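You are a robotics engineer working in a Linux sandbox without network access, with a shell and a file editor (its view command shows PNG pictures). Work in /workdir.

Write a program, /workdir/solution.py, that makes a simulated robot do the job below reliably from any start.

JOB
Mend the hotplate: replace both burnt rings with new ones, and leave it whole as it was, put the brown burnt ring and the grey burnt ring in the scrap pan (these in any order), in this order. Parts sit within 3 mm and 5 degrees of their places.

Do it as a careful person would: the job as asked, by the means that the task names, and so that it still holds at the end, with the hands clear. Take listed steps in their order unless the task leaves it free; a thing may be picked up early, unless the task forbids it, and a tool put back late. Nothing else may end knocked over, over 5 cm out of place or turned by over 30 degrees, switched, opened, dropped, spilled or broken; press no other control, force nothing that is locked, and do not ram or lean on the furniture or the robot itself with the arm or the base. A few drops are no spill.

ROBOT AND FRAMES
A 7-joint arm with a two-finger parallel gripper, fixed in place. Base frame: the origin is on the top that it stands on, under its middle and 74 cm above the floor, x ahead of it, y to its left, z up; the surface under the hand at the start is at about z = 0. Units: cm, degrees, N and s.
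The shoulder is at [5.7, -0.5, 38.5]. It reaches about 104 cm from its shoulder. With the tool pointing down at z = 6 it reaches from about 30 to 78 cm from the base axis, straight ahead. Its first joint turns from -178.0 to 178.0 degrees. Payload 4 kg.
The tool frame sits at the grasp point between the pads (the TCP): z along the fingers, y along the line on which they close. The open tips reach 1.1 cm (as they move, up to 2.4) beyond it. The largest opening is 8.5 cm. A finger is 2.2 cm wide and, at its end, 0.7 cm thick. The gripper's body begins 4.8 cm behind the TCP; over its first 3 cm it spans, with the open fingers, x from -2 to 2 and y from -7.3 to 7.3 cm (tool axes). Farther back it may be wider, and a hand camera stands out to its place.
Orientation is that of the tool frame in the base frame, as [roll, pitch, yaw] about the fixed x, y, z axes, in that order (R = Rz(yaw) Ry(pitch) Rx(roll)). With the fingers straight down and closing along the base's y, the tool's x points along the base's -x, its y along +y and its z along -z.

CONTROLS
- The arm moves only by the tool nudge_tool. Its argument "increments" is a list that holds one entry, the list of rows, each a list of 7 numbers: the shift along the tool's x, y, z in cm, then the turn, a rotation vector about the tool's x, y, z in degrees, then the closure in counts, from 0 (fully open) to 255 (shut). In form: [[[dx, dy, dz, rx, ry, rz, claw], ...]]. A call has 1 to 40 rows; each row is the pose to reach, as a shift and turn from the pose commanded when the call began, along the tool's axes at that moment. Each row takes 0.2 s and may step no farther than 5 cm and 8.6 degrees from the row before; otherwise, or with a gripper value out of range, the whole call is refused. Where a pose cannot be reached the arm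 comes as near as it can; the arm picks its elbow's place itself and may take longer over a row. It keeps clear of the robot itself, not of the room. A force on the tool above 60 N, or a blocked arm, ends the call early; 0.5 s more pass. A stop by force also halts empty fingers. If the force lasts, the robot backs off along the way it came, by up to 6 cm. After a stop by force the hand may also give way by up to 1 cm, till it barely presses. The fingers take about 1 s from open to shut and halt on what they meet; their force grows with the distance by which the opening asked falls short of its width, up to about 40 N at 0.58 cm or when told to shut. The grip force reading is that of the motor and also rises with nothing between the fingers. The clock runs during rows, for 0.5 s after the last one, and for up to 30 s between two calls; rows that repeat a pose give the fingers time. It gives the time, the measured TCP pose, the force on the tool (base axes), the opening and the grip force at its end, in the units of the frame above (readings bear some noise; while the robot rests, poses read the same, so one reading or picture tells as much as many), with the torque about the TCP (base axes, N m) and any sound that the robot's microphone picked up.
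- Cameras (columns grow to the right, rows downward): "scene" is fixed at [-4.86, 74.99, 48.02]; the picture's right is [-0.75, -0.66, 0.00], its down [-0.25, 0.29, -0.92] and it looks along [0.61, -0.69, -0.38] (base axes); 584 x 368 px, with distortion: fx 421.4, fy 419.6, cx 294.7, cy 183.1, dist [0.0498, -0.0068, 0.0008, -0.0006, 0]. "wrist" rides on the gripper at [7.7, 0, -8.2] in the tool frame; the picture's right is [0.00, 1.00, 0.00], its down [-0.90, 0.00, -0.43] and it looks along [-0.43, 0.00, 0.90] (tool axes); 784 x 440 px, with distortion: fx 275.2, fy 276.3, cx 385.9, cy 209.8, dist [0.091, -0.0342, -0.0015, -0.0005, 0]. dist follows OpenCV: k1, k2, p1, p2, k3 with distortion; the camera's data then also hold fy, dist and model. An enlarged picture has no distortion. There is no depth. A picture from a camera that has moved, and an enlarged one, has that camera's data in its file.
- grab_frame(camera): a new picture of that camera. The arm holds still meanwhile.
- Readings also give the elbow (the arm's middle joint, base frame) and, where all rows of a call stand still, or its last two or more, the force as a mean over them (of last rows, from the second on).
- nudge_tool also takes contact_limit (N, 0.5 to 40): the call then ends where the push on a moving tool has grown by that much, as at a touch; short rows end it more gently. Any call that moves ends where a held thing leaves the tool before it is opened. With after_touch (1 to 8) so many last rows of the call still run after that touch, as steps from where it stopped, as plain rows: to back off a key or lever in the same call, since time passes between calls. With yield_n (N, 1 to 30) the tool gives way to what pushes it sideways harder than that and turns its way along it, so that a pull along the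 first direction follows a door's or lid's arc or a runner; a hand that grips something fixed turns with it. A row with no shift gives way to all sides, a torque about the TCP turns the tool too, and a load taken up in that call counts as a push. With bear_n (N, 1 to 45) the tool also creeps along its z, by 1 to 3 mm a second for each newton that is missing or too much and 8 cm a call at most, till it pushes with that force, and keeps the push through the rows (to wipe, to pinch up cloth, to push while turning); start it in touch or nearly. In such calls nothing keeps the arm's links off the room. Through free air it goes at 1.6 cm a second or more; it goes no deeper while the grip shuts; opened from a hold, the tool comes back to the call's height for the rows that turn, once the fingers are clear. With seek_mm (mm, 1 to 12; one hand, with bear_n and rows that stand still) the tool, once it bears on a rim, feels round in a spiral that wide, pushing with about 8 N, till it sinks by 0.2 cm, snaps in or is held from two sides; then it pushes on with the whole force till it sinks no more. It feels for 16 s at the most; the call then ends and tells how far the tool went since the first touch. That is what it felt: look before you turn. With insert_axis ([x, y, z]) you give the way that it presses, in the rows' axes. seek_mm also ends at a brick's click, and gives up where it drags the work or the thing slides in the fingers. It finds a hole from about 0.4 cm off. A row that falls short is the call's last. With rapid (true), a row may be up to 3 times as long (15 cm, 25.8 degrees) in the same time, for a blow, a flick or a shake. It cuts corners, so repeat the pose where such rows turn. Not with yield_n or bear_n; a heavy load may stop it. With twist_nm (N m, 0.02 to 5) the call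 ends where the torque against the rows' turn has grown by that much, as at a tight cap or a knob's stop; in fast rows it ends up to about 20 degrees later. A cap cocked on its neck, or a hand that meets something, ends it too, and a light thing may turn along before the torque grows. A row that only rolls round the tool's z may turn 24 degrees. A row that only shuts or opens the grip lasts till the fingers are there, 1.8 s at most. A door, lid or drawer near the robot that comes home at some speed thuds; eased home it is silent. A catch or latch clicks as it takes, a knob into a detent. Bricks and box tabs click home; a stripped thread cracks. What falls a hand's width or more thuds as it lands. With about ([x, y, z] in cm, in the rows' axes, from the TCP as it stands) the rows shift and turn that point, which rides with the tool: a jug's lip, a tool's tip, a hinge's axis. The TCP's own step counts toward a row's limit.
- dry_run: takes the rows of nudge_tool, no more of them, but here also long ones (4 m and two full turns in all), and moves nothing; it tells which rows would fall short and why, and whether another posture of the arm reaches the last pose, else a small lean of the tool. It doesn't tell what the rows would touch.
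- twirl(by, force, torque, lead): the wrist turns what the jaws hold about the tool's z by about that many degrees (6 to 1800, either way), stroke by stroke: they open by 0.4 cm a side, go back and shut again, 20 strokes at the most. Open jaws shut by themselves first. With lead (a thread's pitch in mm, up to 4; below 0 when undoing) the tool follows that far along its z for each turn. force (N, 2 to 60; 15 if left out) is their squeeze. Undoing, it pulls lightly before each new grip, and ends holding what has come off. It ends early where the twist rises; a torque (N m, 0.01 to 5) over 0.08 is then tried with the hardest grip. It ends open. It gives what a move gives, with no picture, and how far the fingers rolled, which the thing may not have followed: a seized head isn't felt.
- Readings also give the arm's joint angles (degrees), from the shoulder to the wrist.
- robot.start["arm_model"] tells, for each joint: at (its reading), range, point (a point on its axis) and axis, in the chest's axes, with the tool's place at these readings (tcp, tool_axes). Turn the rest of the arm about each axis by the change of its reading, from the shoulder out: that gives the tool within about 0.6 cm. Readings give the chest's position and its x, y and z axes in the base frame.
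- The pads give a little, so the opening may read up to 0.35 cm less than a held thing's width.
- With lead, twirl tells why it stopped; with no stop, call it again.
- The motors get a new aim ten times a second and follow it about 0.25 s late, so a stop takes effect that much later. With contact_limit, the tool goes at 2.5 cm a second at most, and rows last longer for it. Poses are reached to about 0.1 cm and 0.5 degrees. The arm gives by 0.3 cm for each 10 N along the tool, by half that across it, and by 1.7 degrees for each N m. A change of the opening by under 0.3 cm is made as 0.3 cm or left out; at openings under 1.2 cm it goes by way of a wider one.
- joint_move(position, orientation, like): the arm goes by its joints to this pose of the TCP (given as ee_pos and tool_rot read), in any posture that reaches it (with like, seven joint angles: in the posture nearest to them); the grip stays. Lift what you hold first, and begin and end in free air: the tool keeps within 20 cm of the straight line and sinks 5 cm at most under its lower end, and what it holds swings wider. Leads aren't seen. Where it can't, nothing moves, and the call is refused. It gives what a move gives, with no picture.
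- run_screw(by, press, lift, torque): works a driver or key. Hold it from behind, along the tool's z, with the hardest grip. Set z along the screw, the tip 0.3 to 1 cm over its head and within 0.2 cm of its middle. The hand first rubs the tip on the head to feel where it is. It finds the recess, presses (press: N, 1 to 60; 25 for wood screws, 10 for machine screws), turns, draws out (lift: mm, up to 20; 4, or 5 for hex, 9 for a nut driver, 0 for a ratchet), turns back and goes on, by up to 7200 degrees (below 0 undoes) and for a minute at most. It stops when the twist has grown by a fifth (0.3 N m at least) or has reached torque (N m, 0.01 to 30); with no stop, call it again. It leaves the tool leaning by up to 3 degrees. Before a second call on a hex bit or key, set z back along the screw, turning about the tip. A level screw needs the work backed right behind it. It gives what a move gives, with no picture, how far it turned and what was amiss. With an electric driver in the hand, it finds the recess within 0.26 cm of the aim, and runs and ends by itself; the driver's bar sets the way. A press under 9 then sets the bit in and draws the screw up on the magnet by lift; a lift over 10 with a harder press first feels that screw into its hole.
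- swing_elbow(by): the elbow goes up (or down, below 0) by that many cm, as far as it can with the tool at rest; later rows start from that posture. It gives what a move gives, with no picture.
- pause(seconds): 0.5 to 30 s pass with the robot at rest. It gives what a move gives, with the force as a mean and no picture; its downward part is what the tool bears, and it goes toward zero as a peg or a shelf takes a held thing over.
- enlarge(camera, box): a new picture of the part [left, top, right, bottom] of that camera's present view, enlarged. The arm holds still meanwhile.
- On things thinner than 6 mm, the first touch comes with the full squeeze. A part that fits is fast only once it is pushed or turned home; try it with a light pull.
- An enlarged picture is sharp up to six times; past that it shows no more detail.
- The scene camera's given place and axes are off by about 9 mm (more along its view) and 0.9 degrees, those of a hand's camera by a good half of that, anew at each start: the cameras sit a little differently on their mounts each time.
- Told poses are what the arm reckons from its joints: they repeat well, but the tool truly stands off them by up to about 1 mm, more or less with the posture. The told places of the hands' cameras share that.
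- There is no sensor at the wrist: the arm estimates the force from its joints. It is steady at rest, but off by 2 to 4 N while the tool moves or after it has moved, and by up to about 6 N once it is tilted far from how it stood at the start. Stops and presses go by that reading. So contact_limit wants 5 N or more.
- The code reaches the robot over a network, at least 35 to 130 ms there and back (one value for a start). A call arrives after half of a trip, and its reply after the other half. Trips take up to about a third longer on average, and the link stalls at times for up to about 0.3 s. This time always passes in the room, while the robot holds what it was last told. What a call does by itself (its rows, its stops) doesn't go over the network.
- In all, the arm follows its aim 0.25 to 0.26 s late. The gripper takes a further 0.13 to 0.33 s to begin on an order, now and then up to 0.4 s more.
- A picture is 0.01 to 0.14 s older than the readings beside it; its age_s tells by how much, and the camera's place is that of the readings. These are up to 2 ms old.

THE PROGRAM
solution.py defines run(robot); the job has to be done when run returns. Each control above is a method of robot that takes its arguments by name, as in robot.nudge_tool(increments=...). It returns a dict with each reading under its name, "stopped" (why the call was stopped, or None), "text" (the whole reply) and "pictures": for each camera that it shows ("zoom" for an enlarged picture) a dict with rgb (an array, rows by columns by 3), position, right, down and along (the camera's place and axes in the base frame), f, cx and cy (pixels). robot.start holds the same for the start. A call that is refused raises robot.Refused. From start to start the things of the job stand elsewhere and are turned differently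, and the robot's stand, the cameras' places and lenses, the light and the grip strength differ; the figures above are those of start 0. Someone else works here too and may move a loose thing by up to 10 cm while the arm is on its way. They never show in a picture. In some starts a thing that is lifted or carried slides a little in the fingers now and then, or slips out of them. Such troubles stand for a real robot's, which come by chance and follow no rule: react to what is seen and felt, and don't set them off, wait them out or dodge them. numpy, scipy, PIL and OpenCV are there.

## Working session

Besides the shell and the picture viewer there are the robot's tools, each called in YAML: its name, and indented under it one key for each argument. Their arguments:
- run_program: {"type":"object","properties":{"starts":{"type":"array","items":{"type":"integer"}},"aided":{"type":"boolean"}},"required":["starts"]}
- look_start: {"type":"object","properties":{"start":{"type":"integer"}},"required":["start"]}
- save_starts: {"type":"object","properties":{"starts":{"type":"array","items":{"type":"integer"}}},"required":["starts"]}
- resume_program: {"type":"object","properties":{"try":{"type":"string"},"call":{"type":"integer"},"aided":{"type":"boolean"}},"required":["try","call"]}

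Start 0 reads:
clock: 0.0
ee_pos: [54.33, 1.47, 33.74]
tool_rot: [-180.0, 0.1, 179.9]
ft_force: [0.0, 0.0, 0.0]
moment: [0.0, 0.0, 0.0]
width: 8.52
finger_force: 0.1
joint angles: [-32.4, 40.7, -62.5, 82.9, 36.2, 78.1, 148.3]
elbow: [28.3, -15.2, 70.78]
chest position: [0.03, 0.0, 38.48]
chest axes: [[1.0, -0.0004, 0.0], [0.0004, 1.0, 0.0], [0.0, 0.0, 1.0]]
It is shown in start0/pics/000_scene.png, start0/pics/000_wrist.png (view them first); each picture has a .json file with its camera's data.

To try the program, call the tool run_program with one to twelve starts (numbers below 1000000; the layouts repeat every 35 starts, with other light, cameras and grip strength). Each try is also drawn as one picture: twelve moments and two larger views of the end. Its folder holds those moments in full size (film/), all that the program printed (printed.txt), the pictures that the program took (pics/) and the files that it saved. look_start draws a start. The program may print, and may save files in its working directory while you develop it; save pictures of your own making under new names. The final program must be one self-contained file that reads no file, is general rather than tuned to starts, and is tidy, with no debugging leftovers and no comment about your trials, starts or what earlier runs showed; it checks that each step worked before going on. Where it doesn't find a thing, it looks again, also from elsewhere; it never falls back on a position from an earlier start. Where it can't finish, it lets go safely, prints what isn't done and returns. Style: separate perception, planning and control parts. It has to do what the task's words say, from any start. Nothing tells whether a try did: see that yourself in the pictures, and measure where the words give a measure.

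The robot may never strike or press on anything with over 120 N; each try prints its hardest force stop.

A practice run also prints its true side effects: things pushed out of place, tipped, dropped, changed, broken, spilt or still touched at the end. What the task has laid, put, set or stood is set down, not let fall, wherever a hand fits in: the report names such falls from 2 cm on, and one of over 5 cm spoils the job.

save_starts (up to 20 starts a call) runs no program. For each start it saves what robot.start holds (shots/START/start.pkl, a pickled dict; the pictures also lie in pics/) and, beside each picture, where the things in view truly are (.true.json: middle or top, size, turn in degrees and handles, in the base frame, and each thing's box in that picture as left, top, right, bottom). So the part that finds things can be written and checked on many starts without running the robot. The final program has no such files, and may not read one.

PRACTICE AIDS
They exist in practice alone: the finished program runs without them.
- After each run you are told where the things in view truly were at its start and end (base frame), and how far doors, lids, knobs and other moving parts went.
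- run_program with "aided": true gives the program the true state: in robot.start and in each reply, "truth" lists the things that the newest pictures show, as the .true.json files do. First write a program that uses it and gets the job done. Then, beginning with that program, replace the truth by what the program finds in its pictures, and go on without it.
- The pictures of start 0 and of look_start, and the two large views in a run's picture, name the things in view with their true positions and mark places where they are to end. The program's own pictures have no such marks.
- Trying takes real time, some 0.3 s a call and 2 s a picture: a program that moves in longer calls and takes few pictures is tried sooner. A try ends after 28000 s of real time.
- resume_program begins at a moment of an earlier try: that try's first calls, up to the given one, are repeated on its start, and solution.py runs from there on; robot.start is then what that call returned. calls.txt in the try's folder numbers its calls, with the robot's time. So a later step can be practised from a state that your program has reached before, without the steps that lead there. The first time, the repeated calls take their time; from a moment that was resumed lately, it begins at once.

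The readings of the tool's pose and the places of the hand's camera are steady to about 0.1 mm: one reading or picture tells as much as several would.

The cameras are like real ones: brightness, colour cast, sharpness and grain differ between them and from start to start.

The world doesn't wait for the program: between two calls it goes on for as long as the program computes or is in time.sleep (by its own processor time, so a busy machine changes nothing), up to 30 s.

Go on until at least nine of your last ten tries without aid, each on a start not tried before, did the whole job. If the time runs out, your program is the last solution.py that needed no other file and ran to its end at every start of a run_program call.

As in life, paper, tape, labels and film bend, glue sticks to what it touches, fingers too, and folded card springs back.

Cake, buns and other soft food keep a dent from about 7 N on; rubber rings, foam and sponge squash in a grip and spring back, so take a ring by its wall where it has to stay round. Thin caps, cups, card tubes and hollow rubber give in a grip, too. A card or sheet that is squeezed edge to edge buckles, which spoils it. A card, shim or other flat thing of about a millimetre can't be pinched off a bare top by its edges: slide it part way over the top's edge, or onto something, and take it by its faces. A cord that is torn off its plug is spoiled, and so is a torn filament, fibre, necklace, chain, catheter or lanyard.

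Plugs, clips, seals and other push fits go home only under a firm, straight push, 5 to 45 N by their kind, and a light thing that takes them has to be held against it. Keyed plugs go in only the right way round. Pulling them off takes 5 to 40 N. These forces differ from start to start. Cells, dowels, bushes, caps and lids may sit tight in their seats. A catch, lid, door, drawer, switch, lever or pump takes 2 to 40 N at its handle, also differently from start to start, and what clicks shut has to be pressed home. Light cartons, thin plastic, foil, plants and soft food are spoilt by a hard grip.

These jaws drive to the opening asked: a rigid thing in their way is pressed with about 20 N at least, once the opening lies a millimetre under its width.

```bash
cd /workdir; ls -laR . | head -50; cat start0/pics/*.json; nproc; free -g; python3 -V
```

```text
.:
total 16
drwxr-xr-x  4 agent agent 4096 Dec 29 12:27 .
drwxr-xr-x 22 root  root  4096 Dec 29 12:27 ..
drwxr-xr-x  2 agent agent 4096 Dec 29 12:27 pics
drwxr-xr-x  3 agent agent 4096 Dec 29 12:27 start0

./pics:
total 8
drwxr-xr-x 2 agent agent 4096 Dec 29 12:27 .
drwxr-xr-x 4 agent agent 4096 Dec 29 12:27 ..

./start0:
total 12
drwxr-xr-x 3 agent agent 4096 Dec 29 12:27 .
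drwxr-xr-x 4 agent agent 4096 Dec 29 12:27 ..
drwxr-xr-x 2 agent agent 4096 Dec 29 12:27 pics

./start0/pics:
total 864
drwxr-xr-x 2 agent agent   4096 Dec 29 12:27 .
drwxr-xr-x 3 agent agent   4096 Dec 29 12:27 ..
-rw-r--r-- 1 agent agent    275 Jan  1  1970 000_scene.json
-rw-r--r-- 1 agent agent 365429 Jan  1  1970 000_scene.png
-rw-r--r-- 1 agent agent    268 Jan  1  1970 000_wrist.json
-rw-r--r-- 1 agent agent 497485 Jan  1  1970 000_wrist.png
{"position": [-4.86, 74.99, 48.02], "right": [-0.7512, -0.6601, 0.0], "down": [-0.2534, 0.2884, -0.9234], "along": [0.6095, -0.6936, -0.3839], "f": 421.4, "cx": 294.7, "cy": 183.1, "fy": 419.6, "dist": [0.0498, -0.0068, 0.0008, -0.0006, 0], "model": "radial", "age_s": 0.086}{"position": [46.68, 1.5, 41.82], "right": [0.0004, 1.0, 0.0005], "down": [0.9023, -0.0006, 0.4312], "along": [0.4312, 0.0003, -0.9023], "f": 275.2, "cx": 385.9, "cy": 209.8, "fy": 276.3, "dist": [0.091, -0.0342, -0.0015, -0.0005, 0], "model": "radial", "age_s": 0.03}2
               total        used        free      shared  buff/cache   available
Mem:               3           0           3           0           0           3
Swap:              0           0           0
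Python 3.13.15
```

View /workdir/start0/pics/000_scene.png

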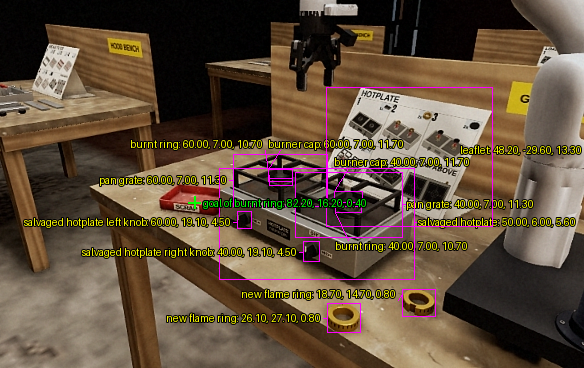

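View /workdir/start0/pics/000_wrist.png

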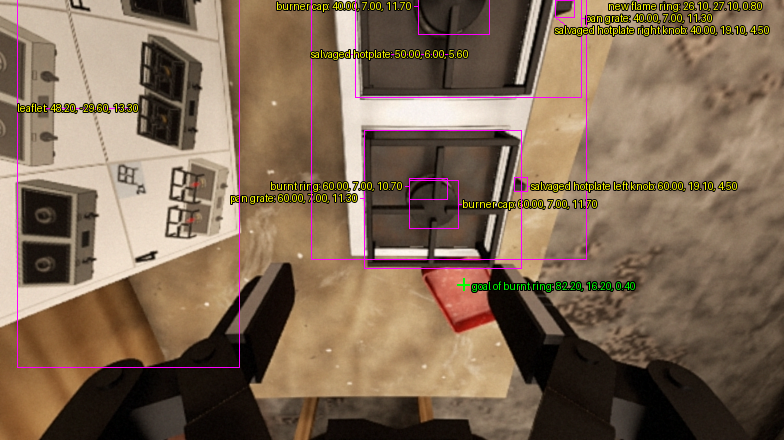

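save_starts:
  starts: [0,1,2,3,4,5,6,7,8,9,10,11,12,13,14,15,16,17,18,19]

```text
shots/0: start.pkl, pics/000_scene.true.json, pics/000_wrist.true.json
shots/1: start.pkl, pics/000_scene.true.json, pics/000_wrist.true.json
shots/2: start.pkl, pics/000_scene.true.json, pics/000_wrist.true.json
shots/3: start.pkl, pics/000_scene.true.json, pics/000_wrist.true.json
shots/4: start.pkl, pics/000_scene.true.json, pics/000_wrist.true.json
shots/5: start.pkl, pics/000_scene.true.json, pics/000_wrist.true.json
shots/6: start.pkl, pics/000_scene.true.json, pics/000_wrist.true.json
shots/7: start.pkl, pics/000_scene.true.json, pics/000_wrist.true.json
shots/8: start.pkl, pics/000_scene.true.json, pics/000_wrist.true.json
shots/9: start.pkl, pics/000_scene.true.json, pics/000_wrist.true.json
shots/10: start.pkl, pics/000_scene.true.json, pics/000_wrist.true.json
shots/11: start.pkl, pics/000_scene.true.json, pics/000_wrist.true.json
shots/12: start.pkl, pics/000_scene.true.json, pics/000_wrist.true.json
shots/13: start.pkl, pics/000_scene.true.json, pics/000_wrist.true.json
shots/14: start.pkl, pics/000_scene.true.json, pics/000_wrist.true.json
shots/15: start.pkl, pics/000_scene.true.json, pics/000_wrist.true.json
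shots/16: start.pkl, pics/000_scene.true.json, pics/000_wrist.true.json
shots/17: start.pkl, pics/000_scene.true.json, pics/000_wrist.true.json
shots/18: start.pkl, pics/000_scene.true.json, pics/000_wrist.true.json
shots/19: start.pkl, pics/000_scene.true.json, pics/000_wrist.true.json
```

look_start:
  start: 1

```text
clock: 0.0
ee_pos: [54.34, -0.95, 31.32]
tool_rot: [-180.0, 0.0, 179.9]
ft_force: [0.0, 0.0, 0.0]
moment: [0.0, 0.0, 0.0]
width: 8.53
finger_force: 0.0
joint angles: [-35.5, 42.8, -62.9, 85.5, 38.6, 75.5, 149.0]
elbow: [28.39, -17.09, 69.79]
chest position: [-0.0, -0.0, 38.49]
chest axes: [[1.0, -0.0004, 0.0], [0.0004, 1.0, 0.0], [0.0, 0.0, 1.0]]
pictures: runs/002_start1/pics/000_scene.png, runs/002_start1/pics/000_wrist.png
```

```bash
cd /workdir; cat shots/0/pics/000_scene.true.json; echo; python3 -c "
import pickle
d=pickle.load(open('shots/0/start.pkl','rb'))
for k,v in d.items():
    if k=='pictures':
        for c,p in v.items(): print(c,{a:(b if a!='rgb' else b.shape) for a,b in p.items()})
    else: print(k,v)
"; pip list 2>/dev/null
```

```text
{"time_s": 0.0, "things": [{"name": "new flame ring", "centre": [26.1, 27.1, 0.8], "size": [5.2, 5.2, 1.6], "yaw": 51.0, "tilt": 0, "foot_top_z": [0.0, 1.6], "box": [327, 303, 360, 332]}, {"name": "burner cap", "centre": [60.0, 7.0, 11.7], "size": [5.8, 5.8, 1.5], "yaw": 180.0, "tilt": 0, "foot_top_z": [10.9, 12.4], "box": [268, 169, 292, 181]}, {"name": "pan grate", "centre": [60.0, 7.0, 11.3], "size": [16.0, 16.0, 5.5], "yaw": 180.0, "tilt": 0, "foot_top_z": [8.5, 14.0], "box": [233, 154, 327, 206]}, {"name": "new flame ring", "centre": [18.7, 14.7, 0.8], "size": [5.2, 5.2, 1.6], "yaw": -177.0, "tilt": 0, "foot_top_z": [0.0, 1.6], "box": [402, 289, 435, 316]}, {"name": "burner cap", "centre": [40.0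, 7.0, 11.7], "size": [5.8, 5.8, 1.5], "yaw": 180.0, "tilt": 0, "foot_top_z": [10.9, 12.4], "box": [334, 191, 362, 206]}, {"name": "pan grate", "centre": [40.0, 7.0, 11.3], "size": [16.0, 16.0, 5.5], "yaw": 180.0, "tilt": 0, "foot_top_z": [8.5, 14.0], "box": [295, 172, 402, 237]}, {"name": "burnt ring", "centre": [60.0, 7.0, 10.7], "size": [5.2, 5.2, 1.6], "yaw": 180.0, "tilt": 0, "foot_top_z": [9.9, 11.5], "box": [269, 178, 292, 185]}, {"name": "burnt ring", "centre": [40.0, 7.0, 10.7], "size": [5.2, 5.2, 1.6], "yaw": 180.0, "tilt": 0, "foot_top_z": [9.9, 11.5], "box": [335, 202, 361, 212]}, {"name": "scrap", "top": [82.2, 16.2, 0.4], "size": [15.4, 10.4], "yaw": -152.0}, {"name": "salvaged hotplate", "centre": [50.0, 6.0, 5.6], "size": [40.0, 24.0, 11.1], "yaw": 180.0, "tilt": 0, "foot_top_z": [0.0, 11.1], "box": [219, 168, 414, 279]}, {"name": "salvaged hotplate left knob", "centre": [60.0, 19.1, 4.5], "handles": [[60.0, 20.0, 4.5]], "moves": "turns", "axis": [0.0, -1.0, 0.0], "pivot": [60.0, 18.0, 4.5], "now": -0.0, "shut_open": [0.0, 90.0], "box": [237, 211, 251, 228]}, {"name": "salvaged hotplate right knob", "centre": [40.0, 19.1, 4.5], "handles": [[40.0, 20.0, 4.5]], "moves": "turns", "axis": [0.0, -1.0, 0.0], "pivot": [40.0, 18.0, 4.5], "now": 0.0, "shut_open": [0.0, 90.0], "box": [303, 241, 319, 261]}, {"name": "leaflet", "centre": [48.2, -29.6, 13.3], "size": [42.0, 19.3, 26.5], "yaw": 171.0, "tilt": 0, "foot_top_z": [0.0, 26.5], "box": [326, 87, 492, 226]}]}
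stopped None
text clock: 0.0
ee_pos: [54.33, 1.47, 33.74]
tool_rot: [-180.0, 0.1, 179.9]
ft_force: [0.0, 0.0, 0.0]
moment: [0.0, 0.0, 0.0]
width: 8.52
finger_force: 0.1
joint angles: [-32.4, 40.7, -62.5, 82.9, 36.2, 78.1, 148.3]
elbow: [28.3, -15.2, 70.78]
chest position: [0.03, 0.0, 38.48]
chest axes: [[1.0, -0.0004, 0.0], [0.0004, 1.0, 0.0], [0.0, 0.0, 1.0]]
clock 0.0
ee_pos [54.33, 1.47, 33.74]
tool_rot [-180.0, 0.1, 179.9]
ft_force [0.0, 0.0, 0.0]
moment [0.0, 0.0, 0.0]
width 8.52
finger_force 0.1
joint angles [-32.4, 40.7, -62.5, 82.9, 36.2, 78.1, 148.3]
elbow [28.3, -15.2, 70.78]
chest position [0.03, 0.0, 38.48]
chest axes [[1.0, -0.0004, 0.0], [0.0004, 1.0, 0.0], [0.0, 0.0, 1.0]]
scene {'position': array([-4.86, 74.99, 48.02]), 'right': array([-0.7512, -0.6601,  0.    ]), 'down': array([-0.2534,  0.2884, -0.9234]), 'along': array([ 0.6095, -0.6936, -0.3839]), 'f': 421.4, 'cx': 294.7, 'cy': 183.1, 'fy': 419.6, 'dist': array([ 0.0498, -0.0068,  0.0008, -0.0006,  0.    ]), 'model': 'radial', 'age_s': 0.086, 'rgb': (368, 584, 3)}
wrist {'position': array([46.68,  1.5 , 41.82]), 'right': array([4.e-04, 1.e+00, 5.e-04]), 'down': array([ 9.023e-01, -6.000e-04,  4.312e-01]), 'along': array([ 4.312e-01,  3.000e-04, -9.023e-01]), 'f': 275.2, 'cx': 385.9, 'cy': 209.8, 'fy': 276.3, 'dist': array([ 0.091 , -0.0342, -0.0015, -0.0005,  0.    ]), 'model': 'radial', 'age_s': 0.03, 'rgb': (440, 784, 3)}
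arm_model {'at': [-32.37, 40.7, -62.51, 82.86, 36.23, 78.13, 148.27], 'range': [[-175.0, 175.0], [-126.0, 126.0], [-175.0, 175.0], [2.0, 145.0], [-175.0, 175.0], [-117.0, 117.0], [-175.0, 175.0]], 'point': [[6.0, 0.0, -12.83], [5.71, -0.45, 0.0], [16.96, -8.34, 15.95], [28.34, -15.21, 32.27], [45.5, -4.01, 28.38], [54.31, 1.45, 26.21], [54.32, 1.47, 9.47]], 'axis': [[0.0, 0.0, 1.0], [0.5354, 0.8446, 0.0], [-0.5507, 0.3492, -0.7581], [-0.3209, 0.7499, 0.5785], [-0.833, -0.5141, 0.2044], [-0.5252, 0.851, -0.0001], [-0.0012, -0.0006, 1.0]], 'slides': [False, False, False, False, False, False, False], 'tcp': [54.34, 1.48, -4.74], 'tool_axes': [[-1.0, 0.0009, -0.0012], [0.0009, 1.0, 0.0006], [0.0012, 0.0006, -1.0]]}
```

save_starts:
  starts: [20,21,22,23,24,25,26,27,28,29,30,31,32,33,34]

```text
shots/20: start.pkl, pics/000_scene.true.json, pics/000_wrist.true.json
shots/21: start.pkl, pics/000_scene.true.json, pics/000_wrist.true.json
shots/22: start.pkl, pics/000_scene.true.json, pics/000_wrist.true.json
shots/23: start.pkl, pics/000_scene.true.json, pics/000_wrist.true.json
shots/24: start.pkl, pics/000_scene.true.json, pics/000_wrist.true.json
shots/25: start.pkl, pics/000_scene.true.json, pics/000_wrist.true.json
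shots/26: start.pkl, pics/000_scene.true.json, pics/000_wrist.true.json
shots/27: start.pkl, pics/000_scene.true.json, pics/000_wrist.true.json
shots/28: start.pkl, pics/000_scene.true.json, pics/000_wrist.true.json
shots/29: start.pkl, pics/000_scene.true.json, pics/000_wrist.true.json
shots/30: start.pkl, pics/000_scene.true.json, pics/000_wrist.true.json
shots/31: start.pkl, pics/000_scene.true.json, pics/000_wrist.true.json
shots/32: start.pkl, pics/000_scene.true.json, pics/000_wrist.true.json
shots/33: start.pkl, pics/000_scene.true.json, pics/000_wrist.true.json
shots/34: start.pkl, pics/000_scene.true.json, pics/000_wrist.true.json
```

View /workdir/runs/002_start1/pics/000_scene.png

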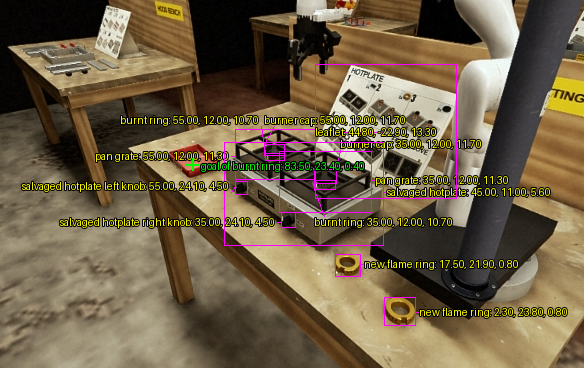

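```bash
cd /workdir; cat > tab.py <<'E'
import json,pickle
for s in range(35):
    d=pickle.load(open(f'shots/{s}/start.pkl','rb'))
    th={}
    L=[]
    for c in('scene','wrist'):
        for t in json.load(open(f'shots/{s}/pics/000_{c}.true.json'))['things']:
            k=(t['name'],tuple(t.get('centre',t.get('top'))))
            th[k]=t
    print('---',s,d['ee_pos'],d['tool_rot'],d['chest position'],'cam',d['pictures']['scene']['position'])
    out=[]
    for k in sorted(th):
        t=th[k]
        if 'knob' in k[0] or k[0] in('burner cap',): continue
        out.append(f"{k[0]} {k[1]} y{t.get('yaw')} "+(str(t.get('size')) if k[0] not in ('burnt ring',) else ''))
    print('   '+' | '.join(out))
E
python3 tab.py
python3 -c "
from PIL import Image
for k in range(3):
    im=Image.new('RGB',(584*3,368*4))
    for i in range(12):
        s=k*12+i
        if s<35: im.paste(Image.open(f'shots/{s}/pics/000_scene.png'),(584*(i%3),368*(i//3)))
    im.save(f'pics/sheet{k}.png')
"
```

```text
--- 0 [54.33, 1.47, 33.74] [-180.0, 0.1, 179.9] [0.03, 0.0, 38.48] cam [-4.86 74.99 48.02]
   burnt ring (40.0, 7.0, 10.7) y180.0  | burnt ring (60.0, 7.0, 10.7) y180.0  | leaflet (48.2, -29.6, 13.3) y171.0 [42.0, 19.3, 26.5] | new flame ring (18.7, 14.7, 0.8) y-177.0 [5.2, 5.2, 1.6] | new flame ring (26.1, 27.1, 0.8) y51.0 [5.2, 5.2, 1.6] | pan grate (40.0, 7.0, 11.3) y180.0 [16.0, 16.0, 5.5] | pan grate (60.0, 7.0, 11.3) y180.0 [16.0, 16.0, 5.5] | salvaged hotplate (50.0, 6.0, 5.6) y180.0 [40.0, 24.0, 11.1] | scrap (82.2, 16.2, 0.4) y-152.0 [15.4, 10.4]
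--- 1 [54.34, -0.95, 31.32] [-180.0, 0.0, 179.9] [-0.0, -0.0, 38.49] cam [-23.77  71.2   59.99]
   burnt ring (35.0, 12.0, 10.7) y180.0  | burnt ring (55.0, 12.0, 10.7) y180.0  | leaflet (44.8, -22.9, 13.3) y176.0 [42.0, 19.3, 26.5] | new flame ring (2.3, 23.8, 0.8) y-130.0 [5.2, 5.2, 1.6] | new flame ring (17.5, 21.9, 0.8) y-163.0 [5.2, 5.2, 1.6] | pan grate (35.0, 12.0, 11.3) y180.0 [16.0, 16.0, 5.5] | pan grate (55.0, 12.0, 11.3) y180.0 [16.0, 16.0, 5.5] | salvaged hotplate (45.0, 11.0, 5.6) y180.0 [40.0, 24.0, 11.1] | scrap (83.5, 23.4, 0.4) y176.0 [15.4, 10.4]
--- 2 [41.61, 16.05, 32.12] [180.0, 0.0, 180.0] [-0.01, 0.02, 38.47] cam [133.9  -28.61  56.34]
   burnt ring (33.2, -2.1, 10.7) y135.0  | burnt ring (47.4, -16.3, 10.7) y135.0  | new flame ring (22.3, 19.3, 0.8) y3.0 [5.2, 5.2, 1.6] | new flame ring (31.6, 23.2, 0.8) y121.0 [5.2, 5.2, 1.6] | pan grate (33.2, -2.1, 11.3) y135.0 [16.0, 16.0, 5.5] | pan grate (47.4, -16.3, 11.3) y135.0 [16.0, 16.0, 5.5] | salvaged hotplate (39.6, -9.9, 5.6) y135.0 [40.0, 24.0, 11.1] | scrap (74.6, -25.9, 0.4) y147.0 [15.4, 10.4]
--- 3 [21.89, 40.39, 34.9] [180.0, -0.1, 179.9] [0.01, -0.01, 38.47] cam [156.97  93.46  39.69]
   burnt ring (35.0, 17.0, 10.7) y180.0  | burnt ring (55.0, 17.0, 10.7) y180.0  | new flame ring (16.5, 28.7, 0.8) y61.0 [5.2, 5.2, 1.6] | new flame ring (44.0, 35.8, 0.8) y-88.0 [5.2, 5.2, 1.6] | pan grate (35.0, 17.0, 11.3) y180.0 [16.0, 16.0, 5.5] | pan grate (55.0, 17.0, 11.3) y180.0 [16.0, 16.0, 5.5] | salvaged hotplate (45.0, 16.0, 5.6) y180.0 [40.0, 24.0, 11.1] | scrap (82.8, 27.3, 0.4) y-144.0 [15.4, 10.4]
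--- 4 [44.85, 10.05, 35.48] [-180.0, 0.0, 179.9] [0.01, -0.0, 38.49] cam [110.8   60.74  51.7 ]
   burnt ring (35.0, 2.0, 10.7) y180.0  | burnt ring (55.0, 2.0, 10.7) y180.0  | new flame ring (14.9, 17.5, 0.8) y-24.0 [5.2, 5.2, 1.6] | new flame ring (33.4, 18.6, 0.8) y70.0 [5.2, 5.2, 1.6] | pan grate (35.0, 2.0, 11.3) y180.0 [16.0, 16.0, 5.5] | pan grate (55.0, 2.0, 11.3) y180.0 [16.0, 16.0, 5.5] | salvaged hotplate (45.0, 1.0, 5.6) y180.0 [40.0, 24.0, 11.1] | scrap (76.9, 4.3, 0.4) y-178.0 [15.4, 10.4]
--- 5 [45.91, -2.22, 39.02] [-180.0, 0.0, -180.0] [0.02, -0.01, 38.49] cam [120.25  75.49  45.52]
   burnt ring (40.0, 12.0, 10.7) y-180.0  | burnt ring (60.0, 12.0, 10.7) y-180.0  | leaflet (59.2, -14.3, 13.3) y-180.0 [42.0, 19.3, 26.5] | new flame ring (22.7, 23.6, 0.8) y173.0 [5.2, 5.2, 1.6] | new flame ring (37.2, 29.8, 0.8) y-130.0 [5.2, 5.2, 1.6] | pan grate (40.0, 12.0, 11.3) y-180.0 [16.0, 16.0, 5.5] | pan grate (60.0, 12.0, 11.3) y-180.0 [16.0, 16.0, 5.5] | salvaged hotplate (50.0, 11.0, 5.6) y-180.0 [40.0, 24.0, 11.1] | scrap (83.1, 23.7, 0.4) y-172.0 [15.4, 10.4]
--- 6 [46.9, 35.05, 34.59] [180.0, 0.0, 180.0] [0.01, -0.0, 38.48] cam [110.08  79.87  51.97]
   burnt ring (35.0, 17.0, 10.7) y180.0  | burnt ring (55.0, 17.0, 10.7) y180.0  | new flame ring (4.1, 28.5, 0.8) y-155.0 [5.2, 5.2, 1.6] | new flame ring (17.3, 28.1, 0.8) y51.0 [5.2, 5.2, 1.6] | pan grate (35.0, 17.0, 11.3) y180.0 [16.0, 16.0, 5.5] | pan grate (55.0, 17.0, 11.3) y180.0 [16.0, 16.0, 5.5] | salvaged hotplate (45.0, 16.0, 5.6) y180.0 [40.0, 24.0, 11.1] | scrap (78.8, 25.8, 0.4) y161.0 [15.4, 10.4]
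--- 7 [53.95, 6.25, 35.17] [-179.9, 0.0, 179.9] [-0.01, -0.02, 38.48] cam [128.26  65.29  38.63]
   burnt ring (40.0, 12.0, 10.7) y180.0  | burnt ring (60.0, 12.0, 10.7) y180.0  | leaflet (44.9, -18.9, 13.3) y-166.0 [42.0, 19.3, 26.5] | new flame ring (20.3, 26.3, 0.8) y75.0 [5.2, 5.2, 1.6] | new flame ring (33.9, 29.2, 0.8) y-15.0 [5.2, 5.2, 1.6] | pan grate (40.0, 12.0, 11.3) y180.0 [16.0, 16.0, 5.5] | pan grate (60.0, 12.0, 11.3) y180.0 [16.0, 16.0, 5.5] | salvaged hotplate (50.0, 11.0, 5.6) y180.0 [40.0, 24.0, 11.1] | scrap (81.7, 11.7, 0.4) y172.0 [15.4, 10.4] | scrap pan (81.7, 11.7, 1.5) y172.0 [16.0, 11.0, 3.0]
--- 8 [48.19, 25.17, 37.48] [180.0, 0.0, 179.9] [-0.0, -0.01, 38.47] cam [-45.82  81.32  61.76]
   burnt ring (40.0, 12.0, 10.7) y180.0  | burnt ring (60.0, 12.0, 10.7) y180.0  | new flame ring (18.0, 28.6, 0.8) y36.0 [5.2, 5.2, 1.6] | new flame ring (21.0, 19.7, 0.8) y-65.0 [5.2, 5.2, 1.6] | pan grate (40.0, 12.0, 11.3) y180.0 [16.0, 16.0, 5.5] | pan grate (60.0, 12.0, 11.3) y180.0 [16.0, 16.0, 5.5] | salvaged hotplate (50.0, 11.0, 5.6) y180.0 [40.0, 24.0, 11.1] | scrap (85.6, 22.9, 0.4) y171.0 [15.4, 10.4]
--- 9 [45.16, 8.54, 39.92] [-180.0, 0.0, -180.0] [-0.01, -0.01, 38.49] cam [-11.12  66.44  53.87]
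   burnt ring (40.0, 7.0, 10.7) y180.0  | burnt ring (60.0, 7.0, 10.7) y180.0  | new flame ring (21.9, 13.7, 0.8) y56.0 [5.2, 5.2, 1.6] | new flame ring (24.8, 22.7, 0.8) y-46.0 [5.2, 5.2, 1.6] | pan grate (40.0, 7.0, 11.3) y180.0 [16.0, 16.0, 5.5] | pan grate (60.0, 7.0, 11.3) y180.0 [16.0, 16.0, 5.5] | salvaged hotplate (50.0, 6.0, 5.6) y180.0 [40.0, 24.0, 11.1] | scrap (86.8, 14.9, 0.4) y175.0 [15.4, 10.4]
--- 10 [47.69, -10.92, 31.95] [-180.0, 0.1, -180.0] [0.01, 0.01, 38.47] cam [110.11  71.97  53.6 ]
   burnt ring (25.0, 17.0, 10.7) y180.0  | burnt ring (45.0, 17.0, 10.7) y180.0  | leaflet (39.9, -17.3, 13.3) y174.0 [42.0, 19.3, 26.5] | new flame ring (20.0, 32.7, 0.8) y-170.0 [5.2, 5.2, 1.6] | new flame ring (32.6, 33.5, 0.8) y-39.0 [5.2, 5.2, 1.6] | pan grate (25.0, 17.0, 11.3) y180.0 [16.0, 16.0, 5.5] | pan grate (45.0, 17.0, 11.3) y180.0 [16.0, 16.0, 5.5] | salvaged hotplate (35.0, 16.0, 5.6) y180.0 [40.0, 24.0, 11.1] | scrap (72.5, 22.6, 0.4) y-177.0 [15.4, 10.4]
--- 11 [45.17, 8.77, 40.95] [179.9, 0.1, 179.9] [0.01, 0.0, 38.49] cam [-28.38  60.57  49.38]
   burnt ring (30.0, 12.0, 10.7) y180.0  | burnt ring (50.0, 12.0, 10.7) y180.0  | leaflet (42.2, -17.7, 13.3) y177.0 [42.0, 19.3, 26.5] | new flame ring (10.7, 26.1, 0.8) y-101.0 [5.2, 5.2, 1.6] | new flame ring (32.1, 31.2, 0.8) y20.0 [5.2, 5.2, 1.6] | pan grate (30.0, 12.0, 11.3) y180.0 [16.0, 16.0, 5.5] | pan grate (50.0, 12.0, 11.3) y180.0 [16.0, 16.0, 5.5] | salvaged hotplate (40.0, 11.0, 5.6) y180.0 [40.0, 24.0, 11.1] | scrap (76.2, 21.6, 0.4) y-169.0 [15.4, 10.4]
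--- 12 [30.16, 40.54, 39.66] [179.9, 0.0, 179.9] [0.01, -0.0, 38.49] cam [124.51  69.    48.7 ]
   burnt ring (40.0, 12.0, 10.7) y180.0  | burnt ring (60.0, 12.0, 10.7) y180.0  | new flame ring (22.1, 25.4, 0.8) y-88.0 [5.2, 5.2, 1.6] | new flame ring (42.5, 29.2, 0.8) y-69.0 [5.2, 5.2, 1.6] | pan grate (40.0, 12.0, 11.3) y180.0 [16.0, 16.0, 5.5] | pan grate (60.0, 12.0, 11.3) y180.0 [16.0, 16.0, 5.5] | scrap (85.6, 15.7, 0.4) y163.0 [15.4, 10.4]
--- 13 [52.56, -13.86, 37.65] [-180.0, 0.0, -180.0] [-0.0, -0.01, 38.48] cam [203.96 -28.01 102.72]
   burnt ring (40.3, -16.3, 10.7) y135.0  | burnt ring (54.4, -30.4, 10.7) y135.0  | new flame ring (33.3, 10.0, 0.8) y-21.0 [5.2, 5.2, 1.6] | new flame ring (47.9, -1.1, 0.8) y-55.0 [5.2, 5.2, 1.6] | pan grate (40.3, -16.3, 11.3) y135.0 [16.0, 16.0, 5.5] | pan grate (54.4, -30.4, 11.3) y135.0 [16.0, 16.0, 5.5] | salvaged hotplate (46.7, -24.0, 5.6) y135.0 [40.0, 24.0, 11.1] | scrap (79.9, -41.1, 0.4) y143.0 [15.4, 10.4]
--- 14 [42.22, 18.19, 37.32] [180.0, 0.0, 180.0] [-0.0, -0.02, 38.48] cam [ 57.8  125.56  44.74]
   burnt ring (23.3, 33.2, 10.7) y-135.0  | burnt ring (37.5, 47.4, 10.7) y-135.0  | leaflet (57.0, 28.9, 13.3) y-142.0 [42.0, 19.3, 26.5] | new flame ring (-9.6, 23.2, 0.8) y-104.0 [5.2, 5.2, 1.6] | new flame ring (1.6, 30.2, 0.8) y170.0 [5.2, 5.2, 1.6] | pan grate (23.3, 33.2, 11.3) y-135.0 [16.0, 16.0, 5.5] | pan grate (37.5, 47.4, 11.3) y-135.0 [16.0, 16.0, 5.5] | salvaged hotplate (31.1, 39.6, 5.6) y-135.0 [40.0, 24.0, 11.1] | scrap (53.5, 64.1, 0.4) y-133.0 [15.4, 10.4]
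--- 15 [51.41, 9.29, 31.47] [-180.0, 0.1, 180.0] [-0.01, -0.0, 38.49] cam [101.23  78.51  54.72]
   burnt ring (30.0, 7.0, 10.7) y180.0  | burnt ring (50.0, 7.0, 10.7) y180.0  | new flame ring (14.0, 23.3, 0.8) y-32.0 [5.2, 5.2, 1.6] | new flame ring (30.2, 23.2, 0.8) y-48.0 [5.2, 5.2, 1.6] | pan grate (30.0, 7.0, 11.3) y180.0 [16.0, 16.0, 5.5] | pan grate (50.0, 7.0, 11.3) y180.0 [16.0, 16.0, 5.5] | salvaged hotplate (40.0, 6.0, 5.6) y180.0 [40.0, 24.0, 11.1] | scrap (75.9, 11.7, 0.4) y144.0 [15.4, 10.4] | scrap pan (75.9, 11.7, 1.5) y144.0 [16.0, 11.0, 3.0]
--- 16 [29.28, -32.59, 32.3] [179.9, -0.1, -179.9] [0.02, -0.0, 38.49] cam [-20.77 -72.53  47.4 ]
   burnt ring (40.0, -17.0, 10.7) y0.0  | burnt ring (60.0, -17.0, 10.7) y0.0  | new flame ring (67.9, -34.5, 0.8) y-66.0 [5.2, 5.2, 1.6] | new flame ring (94.8, -20.7, 0.8) y-13.0 [5.2, 5.2, 1.6] | pan grate (40.0, -17.0, 11.3) y0.0 [16.0, 16.0, 5.5] | pan grate (60.0, -17.0, 11.3) y0.0 [16.0, 16.0, 5.5] | salvaged hotplate (50.0, -16.0, 5.6) y0.0 [40.0, 24.0, 11.1] | scrap (18.5, -27.5, 0.4) y1.0 [15.4, 10.4] | scrap pan (18.5, -27.5, 1.5) y1.0 [16.0, 11.0, 3.0]
--- 17 [41.91, 18.93, 39.23] [-180.0, 0.0, -180.0] [-0.02, 0.0, 38.48] cam [200.25 -18.76  77.26]
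   burnt ring (33.2, -9.2, 10.7) y135.0  | burnt ring (47.4, -23.3, 10.7) y135.0  | new flame ring (27.8, 11.1, 0.8) y-135.0 [5.2, 5.2, 1.6] | new flame ring (45.1, 1.9, 0.8) y-64.0 [5.2, 5.2, 1.6] | pan grate (33.2, -9.2, 11.3) y135.0 [16.0, 16.0, 5.5] | pan grate (47.4, -23.3, 11.3) y135.0 [16.0, 16.0, 5.5] | scrap (68.9, -32.2, 0.4) y109.0 [15.4, 10.4]
--- 18 [29.52, 43.91, 35.66] [179.9, 0.1, 180.0] [-0.0, -0.01, 38.49] cam [-32.37  65.35  43.41]
   burnt ring (30.0, 12.0, 10.7) y180.0  | burnt ring (50.0, 12.0, 10.7) y180.0  | new flame ring (15.7, 28.8, 0.8) y136.0 [5.2, 5.2, 1.6] | new flame ring (33.7, 30.6, 0.8) y163.0 [5.2, 5.2, 1.6] | pan grate (30.0, 12.0, 11.3) y180.0 [16.0, 16.0, 5.5] | pan grate (50.0, 12.0, 11.3) y180.0 [16.0, 16.0, 5.5]
--- 19 [33.18, -43.07, 32.11] [180.0, 0.0, 180.0] [-0.0, 0.01, 38.49] cam [126.66 -66.42  35.73]
   burnt ring (40.0, -17.0, 10.7) y0.0  | burnt ring (60.0, -17.0, 10.7) y0.0  | new flame ring (68.0, -33.6, 0.8) y102.0 [5.2, 5.2, 1.6] | new flame ring (84.1, -25.9, 0.8) y103.0 [5.2, 5.2, 1.6] | pan grate (40.0, -17.0, 11.3) y0.0 [16.0, 16.0, 5.5] | pan grate (60.0, -17.0, 11.3) y0.0 [16.0, 16.0, 5.5] | salvaged hotplate (50.0, -16.0, 5.6) y0.0 [40.0, 24.0, 11.1] | scrap (13.1, -24.2, 0.4) y-25.0 [15.4, 10.4] | scrap pan (13.1, -24.2, 1.5) y-25.0 [16.0, 11.0, 3.0]
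--- 20 [43.61, -1.68, 40.33] [-180.0, 0.1, 179.9] [0.01, -0.01, 38.48] cam [ 88.7  -79.52  57.12]
   burnt ring (35.0, -12.0, 10.7) y0.0  | burnt ring (55.0, -12.0, 10.7) y0.0  | leaflet (43.8, 23.8, 13.3) y-10.0 [42.0, 19.3, 26.5] | new flame ring (71.8, -19.1, 0.8) y-136.0 [5.2, 5.2, 1.6] | new flame ring (72.6, -30.4, 0.8) y-7.0 [5.2, 5.2, 1.6] | pan grate (35.0, -12.0, 11.3) y0.0 [16.0, 16.0, 5.5] | pan grate (55.0, -12.0, 11.3) y0.0 [16.0, 16.0, 5.5] | salvaged hotplate (45.0, -11.0, 5.6) y0.0 [40.0, 24.0, 11.1] | scrap (10.4, -25.9, 0.4) y14.0 [15.4, 10.4]
--- 21 [49.25, -23.02, 33.05] [-180.0, 0.1, 179.9] [0.0, -0.0, 38.48] cam [152.9  130.61  71.51]
   burnt ring (40.0, 12.0, 10.7) y180.0  | burnt ring (60.0, 12.0, 10.7) y180.0  | leaflet (53.5, -18.1, 13.3) y-171.0 [42.0, 19.3, 26.5] | new flame ring (21.6, 26.1, 0.8) y76.0 [5.2, 5.2, 1.6] | new flame ring (41.0, 27.9, 0.8) y-6.0 [5.2, 5.2, 1.6] | pan grate (40.0, 12.0, 11.3) y180.0 [16.0, 16.0, 5.5] | pan grate (60.0, 12.0, 11.3) y180.0 [16.0, 16.0, 5.5] | salvaged hotplate (50.0, 11.0, 5.6) y180.0 [40.0, 24.0, 11.1] | scrap (80.5, 18.6, 0.4) y175.0 [15.4, 10.4]
--- 22 [31.9, 40.26, 35.63] [180.0, 0.0, -180.0] [-0.0, 0.0, 38.48] cam [182.78 105.06  87.74]
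   burnt ring (40.0, 17.0, 10.7) y180.0  | burnt ring (60.0, 17.0, 10.7) y180.0  | new flame ring (22.7, 33.1, 0.8) y-177.0 [5.2, 5.2, 1.6] | new flame ring (39.1, 33.1, 0.8) y123.0 [5.2, 5.2, 1.6] | pan grate (40.0, 17.0, 11.3) y180.0 [16.0, 16.0, 5.5] | pan grate (60.0, 17.0, 11.3) y180.0 [16.0, 16.0, 5.5] | salvaged hotplate (50.0, 16.0, 5.6) y180.0 [40.0, 24.0, 11.1] | scrap (80.4, 17.7, 0.4) y-171.0 [15.4, 10.4]
--- 23 [51.25, -17.97, 37.83] [180.0, 0.0, 179.9] [0.01, -0.01, 38.48] cam [116.16  77.01  54.78]
   burnt ring (40.0, 17.0, 10.7) y180.0  | burnt ring (60.0, 17.0, 10.7) y180.0  | leaflet (46.2, -14.4, 13.3) y-169.0 [42.0, 19.3, 26.5] | new flame ring (15.4, 31.6, 0.8) y13.0 [5.2, 5.2, 1.6] | new flame ring (17.7, 21.0, 0.8) y-99.0 [5.2, 5.2, 1.6] | pan grate (40.0, 17.0, 11.3) y180.0 [16.0, 16.0, 5.5] | pan grate (60.0, 17.0, 11.3) y180.0 [16.0, 16.0, 5.5] | scrap (85.3, 26.1, 0.4) y149.0 [15.4, 10.4]
--- 24 [43.27, -25.46, 40.97] [179.9, 0.1, 180.0] [0.0, -0.02, 38.5] cam [44.16 71.31 51.21]
   burnt ring (40.3, -2.1, 10.7) y135.0  | burnt ring (54.4, -16.3, 10.7) y135.0  | leaflet (34.3, -34.6, 13.3) y128.0 [42.0, 19.3, 26.5] | new flame ring (33.8, 12.6, 0.8) y-60.0 [5.2, 5.2, 1.6] | new flame ring (41.4, 21.1, 0.8) y74.0 [5.2, 5.2, 1.6] | pan grate (40.3, -2.1, 11.3) y135.0 [16.0, 16.0, 5.5] | pan grate (54.4, -16.3, 11.3) y135.0 [16.0, 16.0, 5.5] | salvaged hotplate (46.7, -9.9, 5.6) y135.0 [40.0, 24.0, 11.1] | scrap (77.9, -22.4, 0.4) y153.0 [15.4, 10.4]
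--- 25 [48.22, -12.75, 39.31] [179.9, -0.1, 179.9] [-0.01, 0.01, 38.49] cam [-26.02  60.65  43.01]
   burnt ring (35.0, 17.0, 10.7) y180.0  | burnt ring (55.0, 17.0, 10.7) y180.0  | leaflet (53.4, -21.9, 13.3) y-175.0 [42.0, 19.3, 26.5] | new flame ring (16.1, 28.3, 0.8) y-26.0 [5.2, 5.2, 1.6] | new flame ring (36.9, 34.5, 0.8) y-27.0 [5.2, 5.2, 1.6] | pan grate (35.0, 17.0, 11.3) y180.0 [16.0, 16.0, 5.5] | pan grate (55.0, 17.0, 11.3) y180.0 [16.0, 16.0, 5.5] | scrap (80.1, 24.6, 0.4) y154.0 [15.4, 10.4]
--- 26 [50.66, 9.04, 30.7] [180.0, 0.0, 180.0] [-0.01, 0.0, 38.49] cam [-10.51  62.95  52.55]
   burnt ring (40.0, 2.0, 10.7) y180.0  | burnt ring (60.0, 2.0, 10.7) y180.0  | leaflet (49.1, -29.0, 13.3) y179.0 [42.0, 19.3, 26.5] | new flame ring (18.3, 10.5, 0.8) y-88.0 [5.2, 5.2, 1.6] | new flame ring (24.6, 18.8, 0.8) y-49.0 [5.2, 5.2, 1.6] | pan grate (40.0, 2.0, 11.3) y180.0 [16.0, 16.0, 5.5] | pan grate (60.0, 2.0, 11.3) y180.0 [16.0, 16.0, 5.5] | salvaged hotplate (50.0, 1.0, 5.6) y180.0 [40.0, 24.0, 11.1] | scrap (85.3, 10.6, 0.4) y167.0 [15.4, 10.4]
--- 27 [43.34, 17.74, 37.83] [-179.9, 0.0, 179.9] [-0.0, 0.02, 38.48] cam [122.93  74.37  55.11]
   burnt ring (35.0, 22.0, 10.7) y180.0  | burnt ring (55.0, 22.0, 10.7) y180.0  | leaflet (54.0, -4.6, 13.3) y176.0 [42.0, 19.3, 26.5] | new flame ring (16.6, 30.0, 0.8) y89.0 [5.2, 5.2, 1.6] | new flame ring (33.9, 40.7, 0.8) y93.0 [5.2, 5.2, 1.6] | pan grate (35.0, 22.0, 11.3) y180.0 [16.0, 16.0, 5.5] | pan grate (55.0, 22.0, 11.3) y180.0 [16.0, 16.0, 5.5] | salvaged hotplate (45.0, 21.0, 5.6) y180.0 [40.0, 24.0, 11.1] | scrap (81.6, 31.1, 0.4) y151.0 [15.4, 10.4]
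--- 28 [52.13, -20.08, 35.12] [-180.0, 0.0, -180.0] [-0.01, 0.01, 38.49] cam [163.49 -37.84  70.07]
   burnt ring (40.3, -2.1, 10.7) y135.0  | burnt ring (54.4, -16.3, 10.7) y135.0  | leaflet (29.9, -28.4, 13.3) y137.0 [42.0, 19.3, 26.5] | new flame ring (28.4, 24.7, 0.8) y-46.0 [5.2, 5.2, 1.6] | new flame ring (48.2, 13.7, 0.8) y-23.0 [5.2, 5.2, 1.6] | pan grate (40.3, -2.1, 11.3) y135.0 [16.0, 16.0, 5.5] | pan grate (54.4, -16.3, 11.3) y135.0 [16.0, 16.0, 5.5] | salvaged hotplate (46.7, -9.9, 5.6) y135.0 [40.0, 24.0, 11.1] | scrap (77.0, -24.0, 0.4) y131.0 [15.4, 10.4] | scrap pan (77.0, -24.0, 1.5) y131.0 [16.0, 11.0, 3.0]
--- 29 [50.18, 12.28, 35.74] [-180.0, -0.1, -180.0] [0.01, 0.01, 38.48] cam [111.62  86.71  34.92]
   burnt ring (40.0, 12.0, 10.7) y-180.0  | burnt ring (60.0, 12.0, 10.7) y-180.0  | leaflet (47.4, -19.8, 13.3) y-165.0 [42.0, 19.3, 26.5] | new flame ring (16.6, 22.0, 0.8) y-126.0 [5.2, 5.2, 1.6] | new flame ring (46.7, 29.6, 0.8) y-9.0 [5.2, 5.2, 1.6] | pan grate (40.0, 12.0, 11.3) y-180.0 [16.0, 16.0, 5.5] | pan grate (60.0, 12.0, 11.3) y-180.0 [16.0, 16.0, 5.5] | salvaged hotplate (50.0, 11.0, 5.6) y-180.0 [40.0, 24.0, 11.1] | scrap (86.7, 14.8, 0.4) y179.0 [15.4, 10.4]
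--- 30 [43.94, 31.98, 40.35] [179.9, 0.1, 179.9] [-0.0, 0.01, 38.46] cam [-67.89 127.18  45.99]
   burnt ring (35.0, 12.0, 10.7) y180.0  | burnt ring (55.0, 12.0, 10.7) y180.0  | new flame ring (15.8, 24.3, 0.8) y89.0 [5.2, 5.2, 1.6] | new flame ring (18.0, 16.4, 0.8) y99.0 [5.2, 5.2, 1.6] | pan grate (35.0, 12.0, 11.3) y180.0 [16.0, 16.0, 5.5] | pan grate (55.0, 12.0, 11.3) y180.0 [16.0, 16.0, 5.5] | salvaged hotplate (45.0, 11.0, 5.6) y180.0 [40.0, 24.0, 11.1] | scrap (77.3, 22.8, 0.4) y-159.0 [15.4, 10.4]
--- 31 [45.0, 9.55, 40.9] [-180.0, 0.0, 179.8] [-0.0, -0.01, 38.47] cam [166.66 -51.2   43.03]
   burnt ring (54.4, -9.2, 10.7) y135.0  | new flame ring (31.7, 27.4, 0.8) y-175.0 [5.2, 5.2, 1.6] | new flame ring (37.5, 35.0, 0.8) y-134.0 [5.2, 5.2, 1.6] | pan grate (40.3, 4.9, 11.3) y135.0 [16.0, 16.0, 5.5] | pan grate (54.4, -9.2, 11.3) y135.0 [16.0, 16.0, 5.5] | salvaged hotplate (46.7, -2.8, 5.6) y135.0 [40.0, 24.0, 11.1] | scrap (72.2, -27.5, 0.4) y116.0 [15.4, 10.4]
--- 32 [28.63, 37.82, 32.03] [180.0, 0.0, -180.0] [0.01, -0.01, 38.49] cam [104.01  87.06  57.45]
   burnt ring (35.0, 22.0, 10.7) y180.0  | burnt ring (55.0, 22.0, 10.7) y180.0  | new flame ring (-1.8, 38.1, 0.8) y125.0 [5.2, 5.2, 1.6] | new flame ring (10.6, 34.0, 0.8) y-126.0 [5.2, 5.2, 1.6] | pan grate (35.0, 22.0, 11.3) y180.0 [16.0, 16.0, 5.5] | pan grate (55.0, 22.0, 11.3) y180.0 [16.0, 16.0, 5.5] | salvaged hotplate (45.0, 21.0, 5.6) y180.0 [40.0, 24.0, 11.1] | scrap (78.7, 25.2, 0.4) y167.0 [15.4, 10.4]
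--- 33 [41.09, 33.66, 30.76] [-180.0, 0.1, 180.0] [-0.01, -0.01, 38.48] cam [-29.1   64.59  37.62]
   burnt ring (40.0, 17.0, 10.7) y-180.0  | burnt ring (60.0, 17.0, 10.7) y-180.0  | new flame ring (15.7, 29.3, 0.8) y67.0 [5.2, 5.2, 1.6] | new flame ring (41.9, 35.8, 0.8) y-26.0 [5.2, 5.2, 1.6] | pan grate (40.0, 17.0, 11.3) y-180.0 [16.0, 16.0, 5.5] | pan grate (60.0, 17.0, 11.3) y-180.0 [16.0, 16.0, 5.5] | salvaged hotplate (50.0, 16.0, 5.6) y-180.0 [40.0, 24.0, 11.1] | scrap (86.6, 17.5, 0.4) y-175.0 [15.4, 10.4]
--- 34 [56.82, -1.4, 32.11] [179.9, 0.0, -179.9] [0.01, -0.0, 38.47] cam [-3.68 84.72 52.84]
   burnt ring (40.0, 12.0, 10.7) y-180.0  | burnt ring (60.0, 12.0, 10.7) y-180.0  | leaflet (40.8, -13.4, 13.3) y177.0 [42.0, 19.3, 26.5] | new flame ring (16.8, 28.0, 0.8) y-41.0 [5.2, 5.2, 1.6] | new flame ring (29.7, 28.8, 0.8) y59.0 [5.2, 5.2, 1.6] | pan grate (40.0, 12.0, 11.3) y-180.0 [16.0, 16.0, 5.5] | pan grate (60.0, 12.0, 11.3) y-180.0 [16.0, 16.0, 5.5] | salvaged hotplate (50.0, 11.0, 5.6) y-180.0 [40.0, 24.0, 11.1] | scrap (81.1, 15.1, 0.4) y-157.0 [15.4, 10.4] | scrap pan (81.1, 15.1, 1.5) y-157.0 [16.0, 11.0, 3.0]
```

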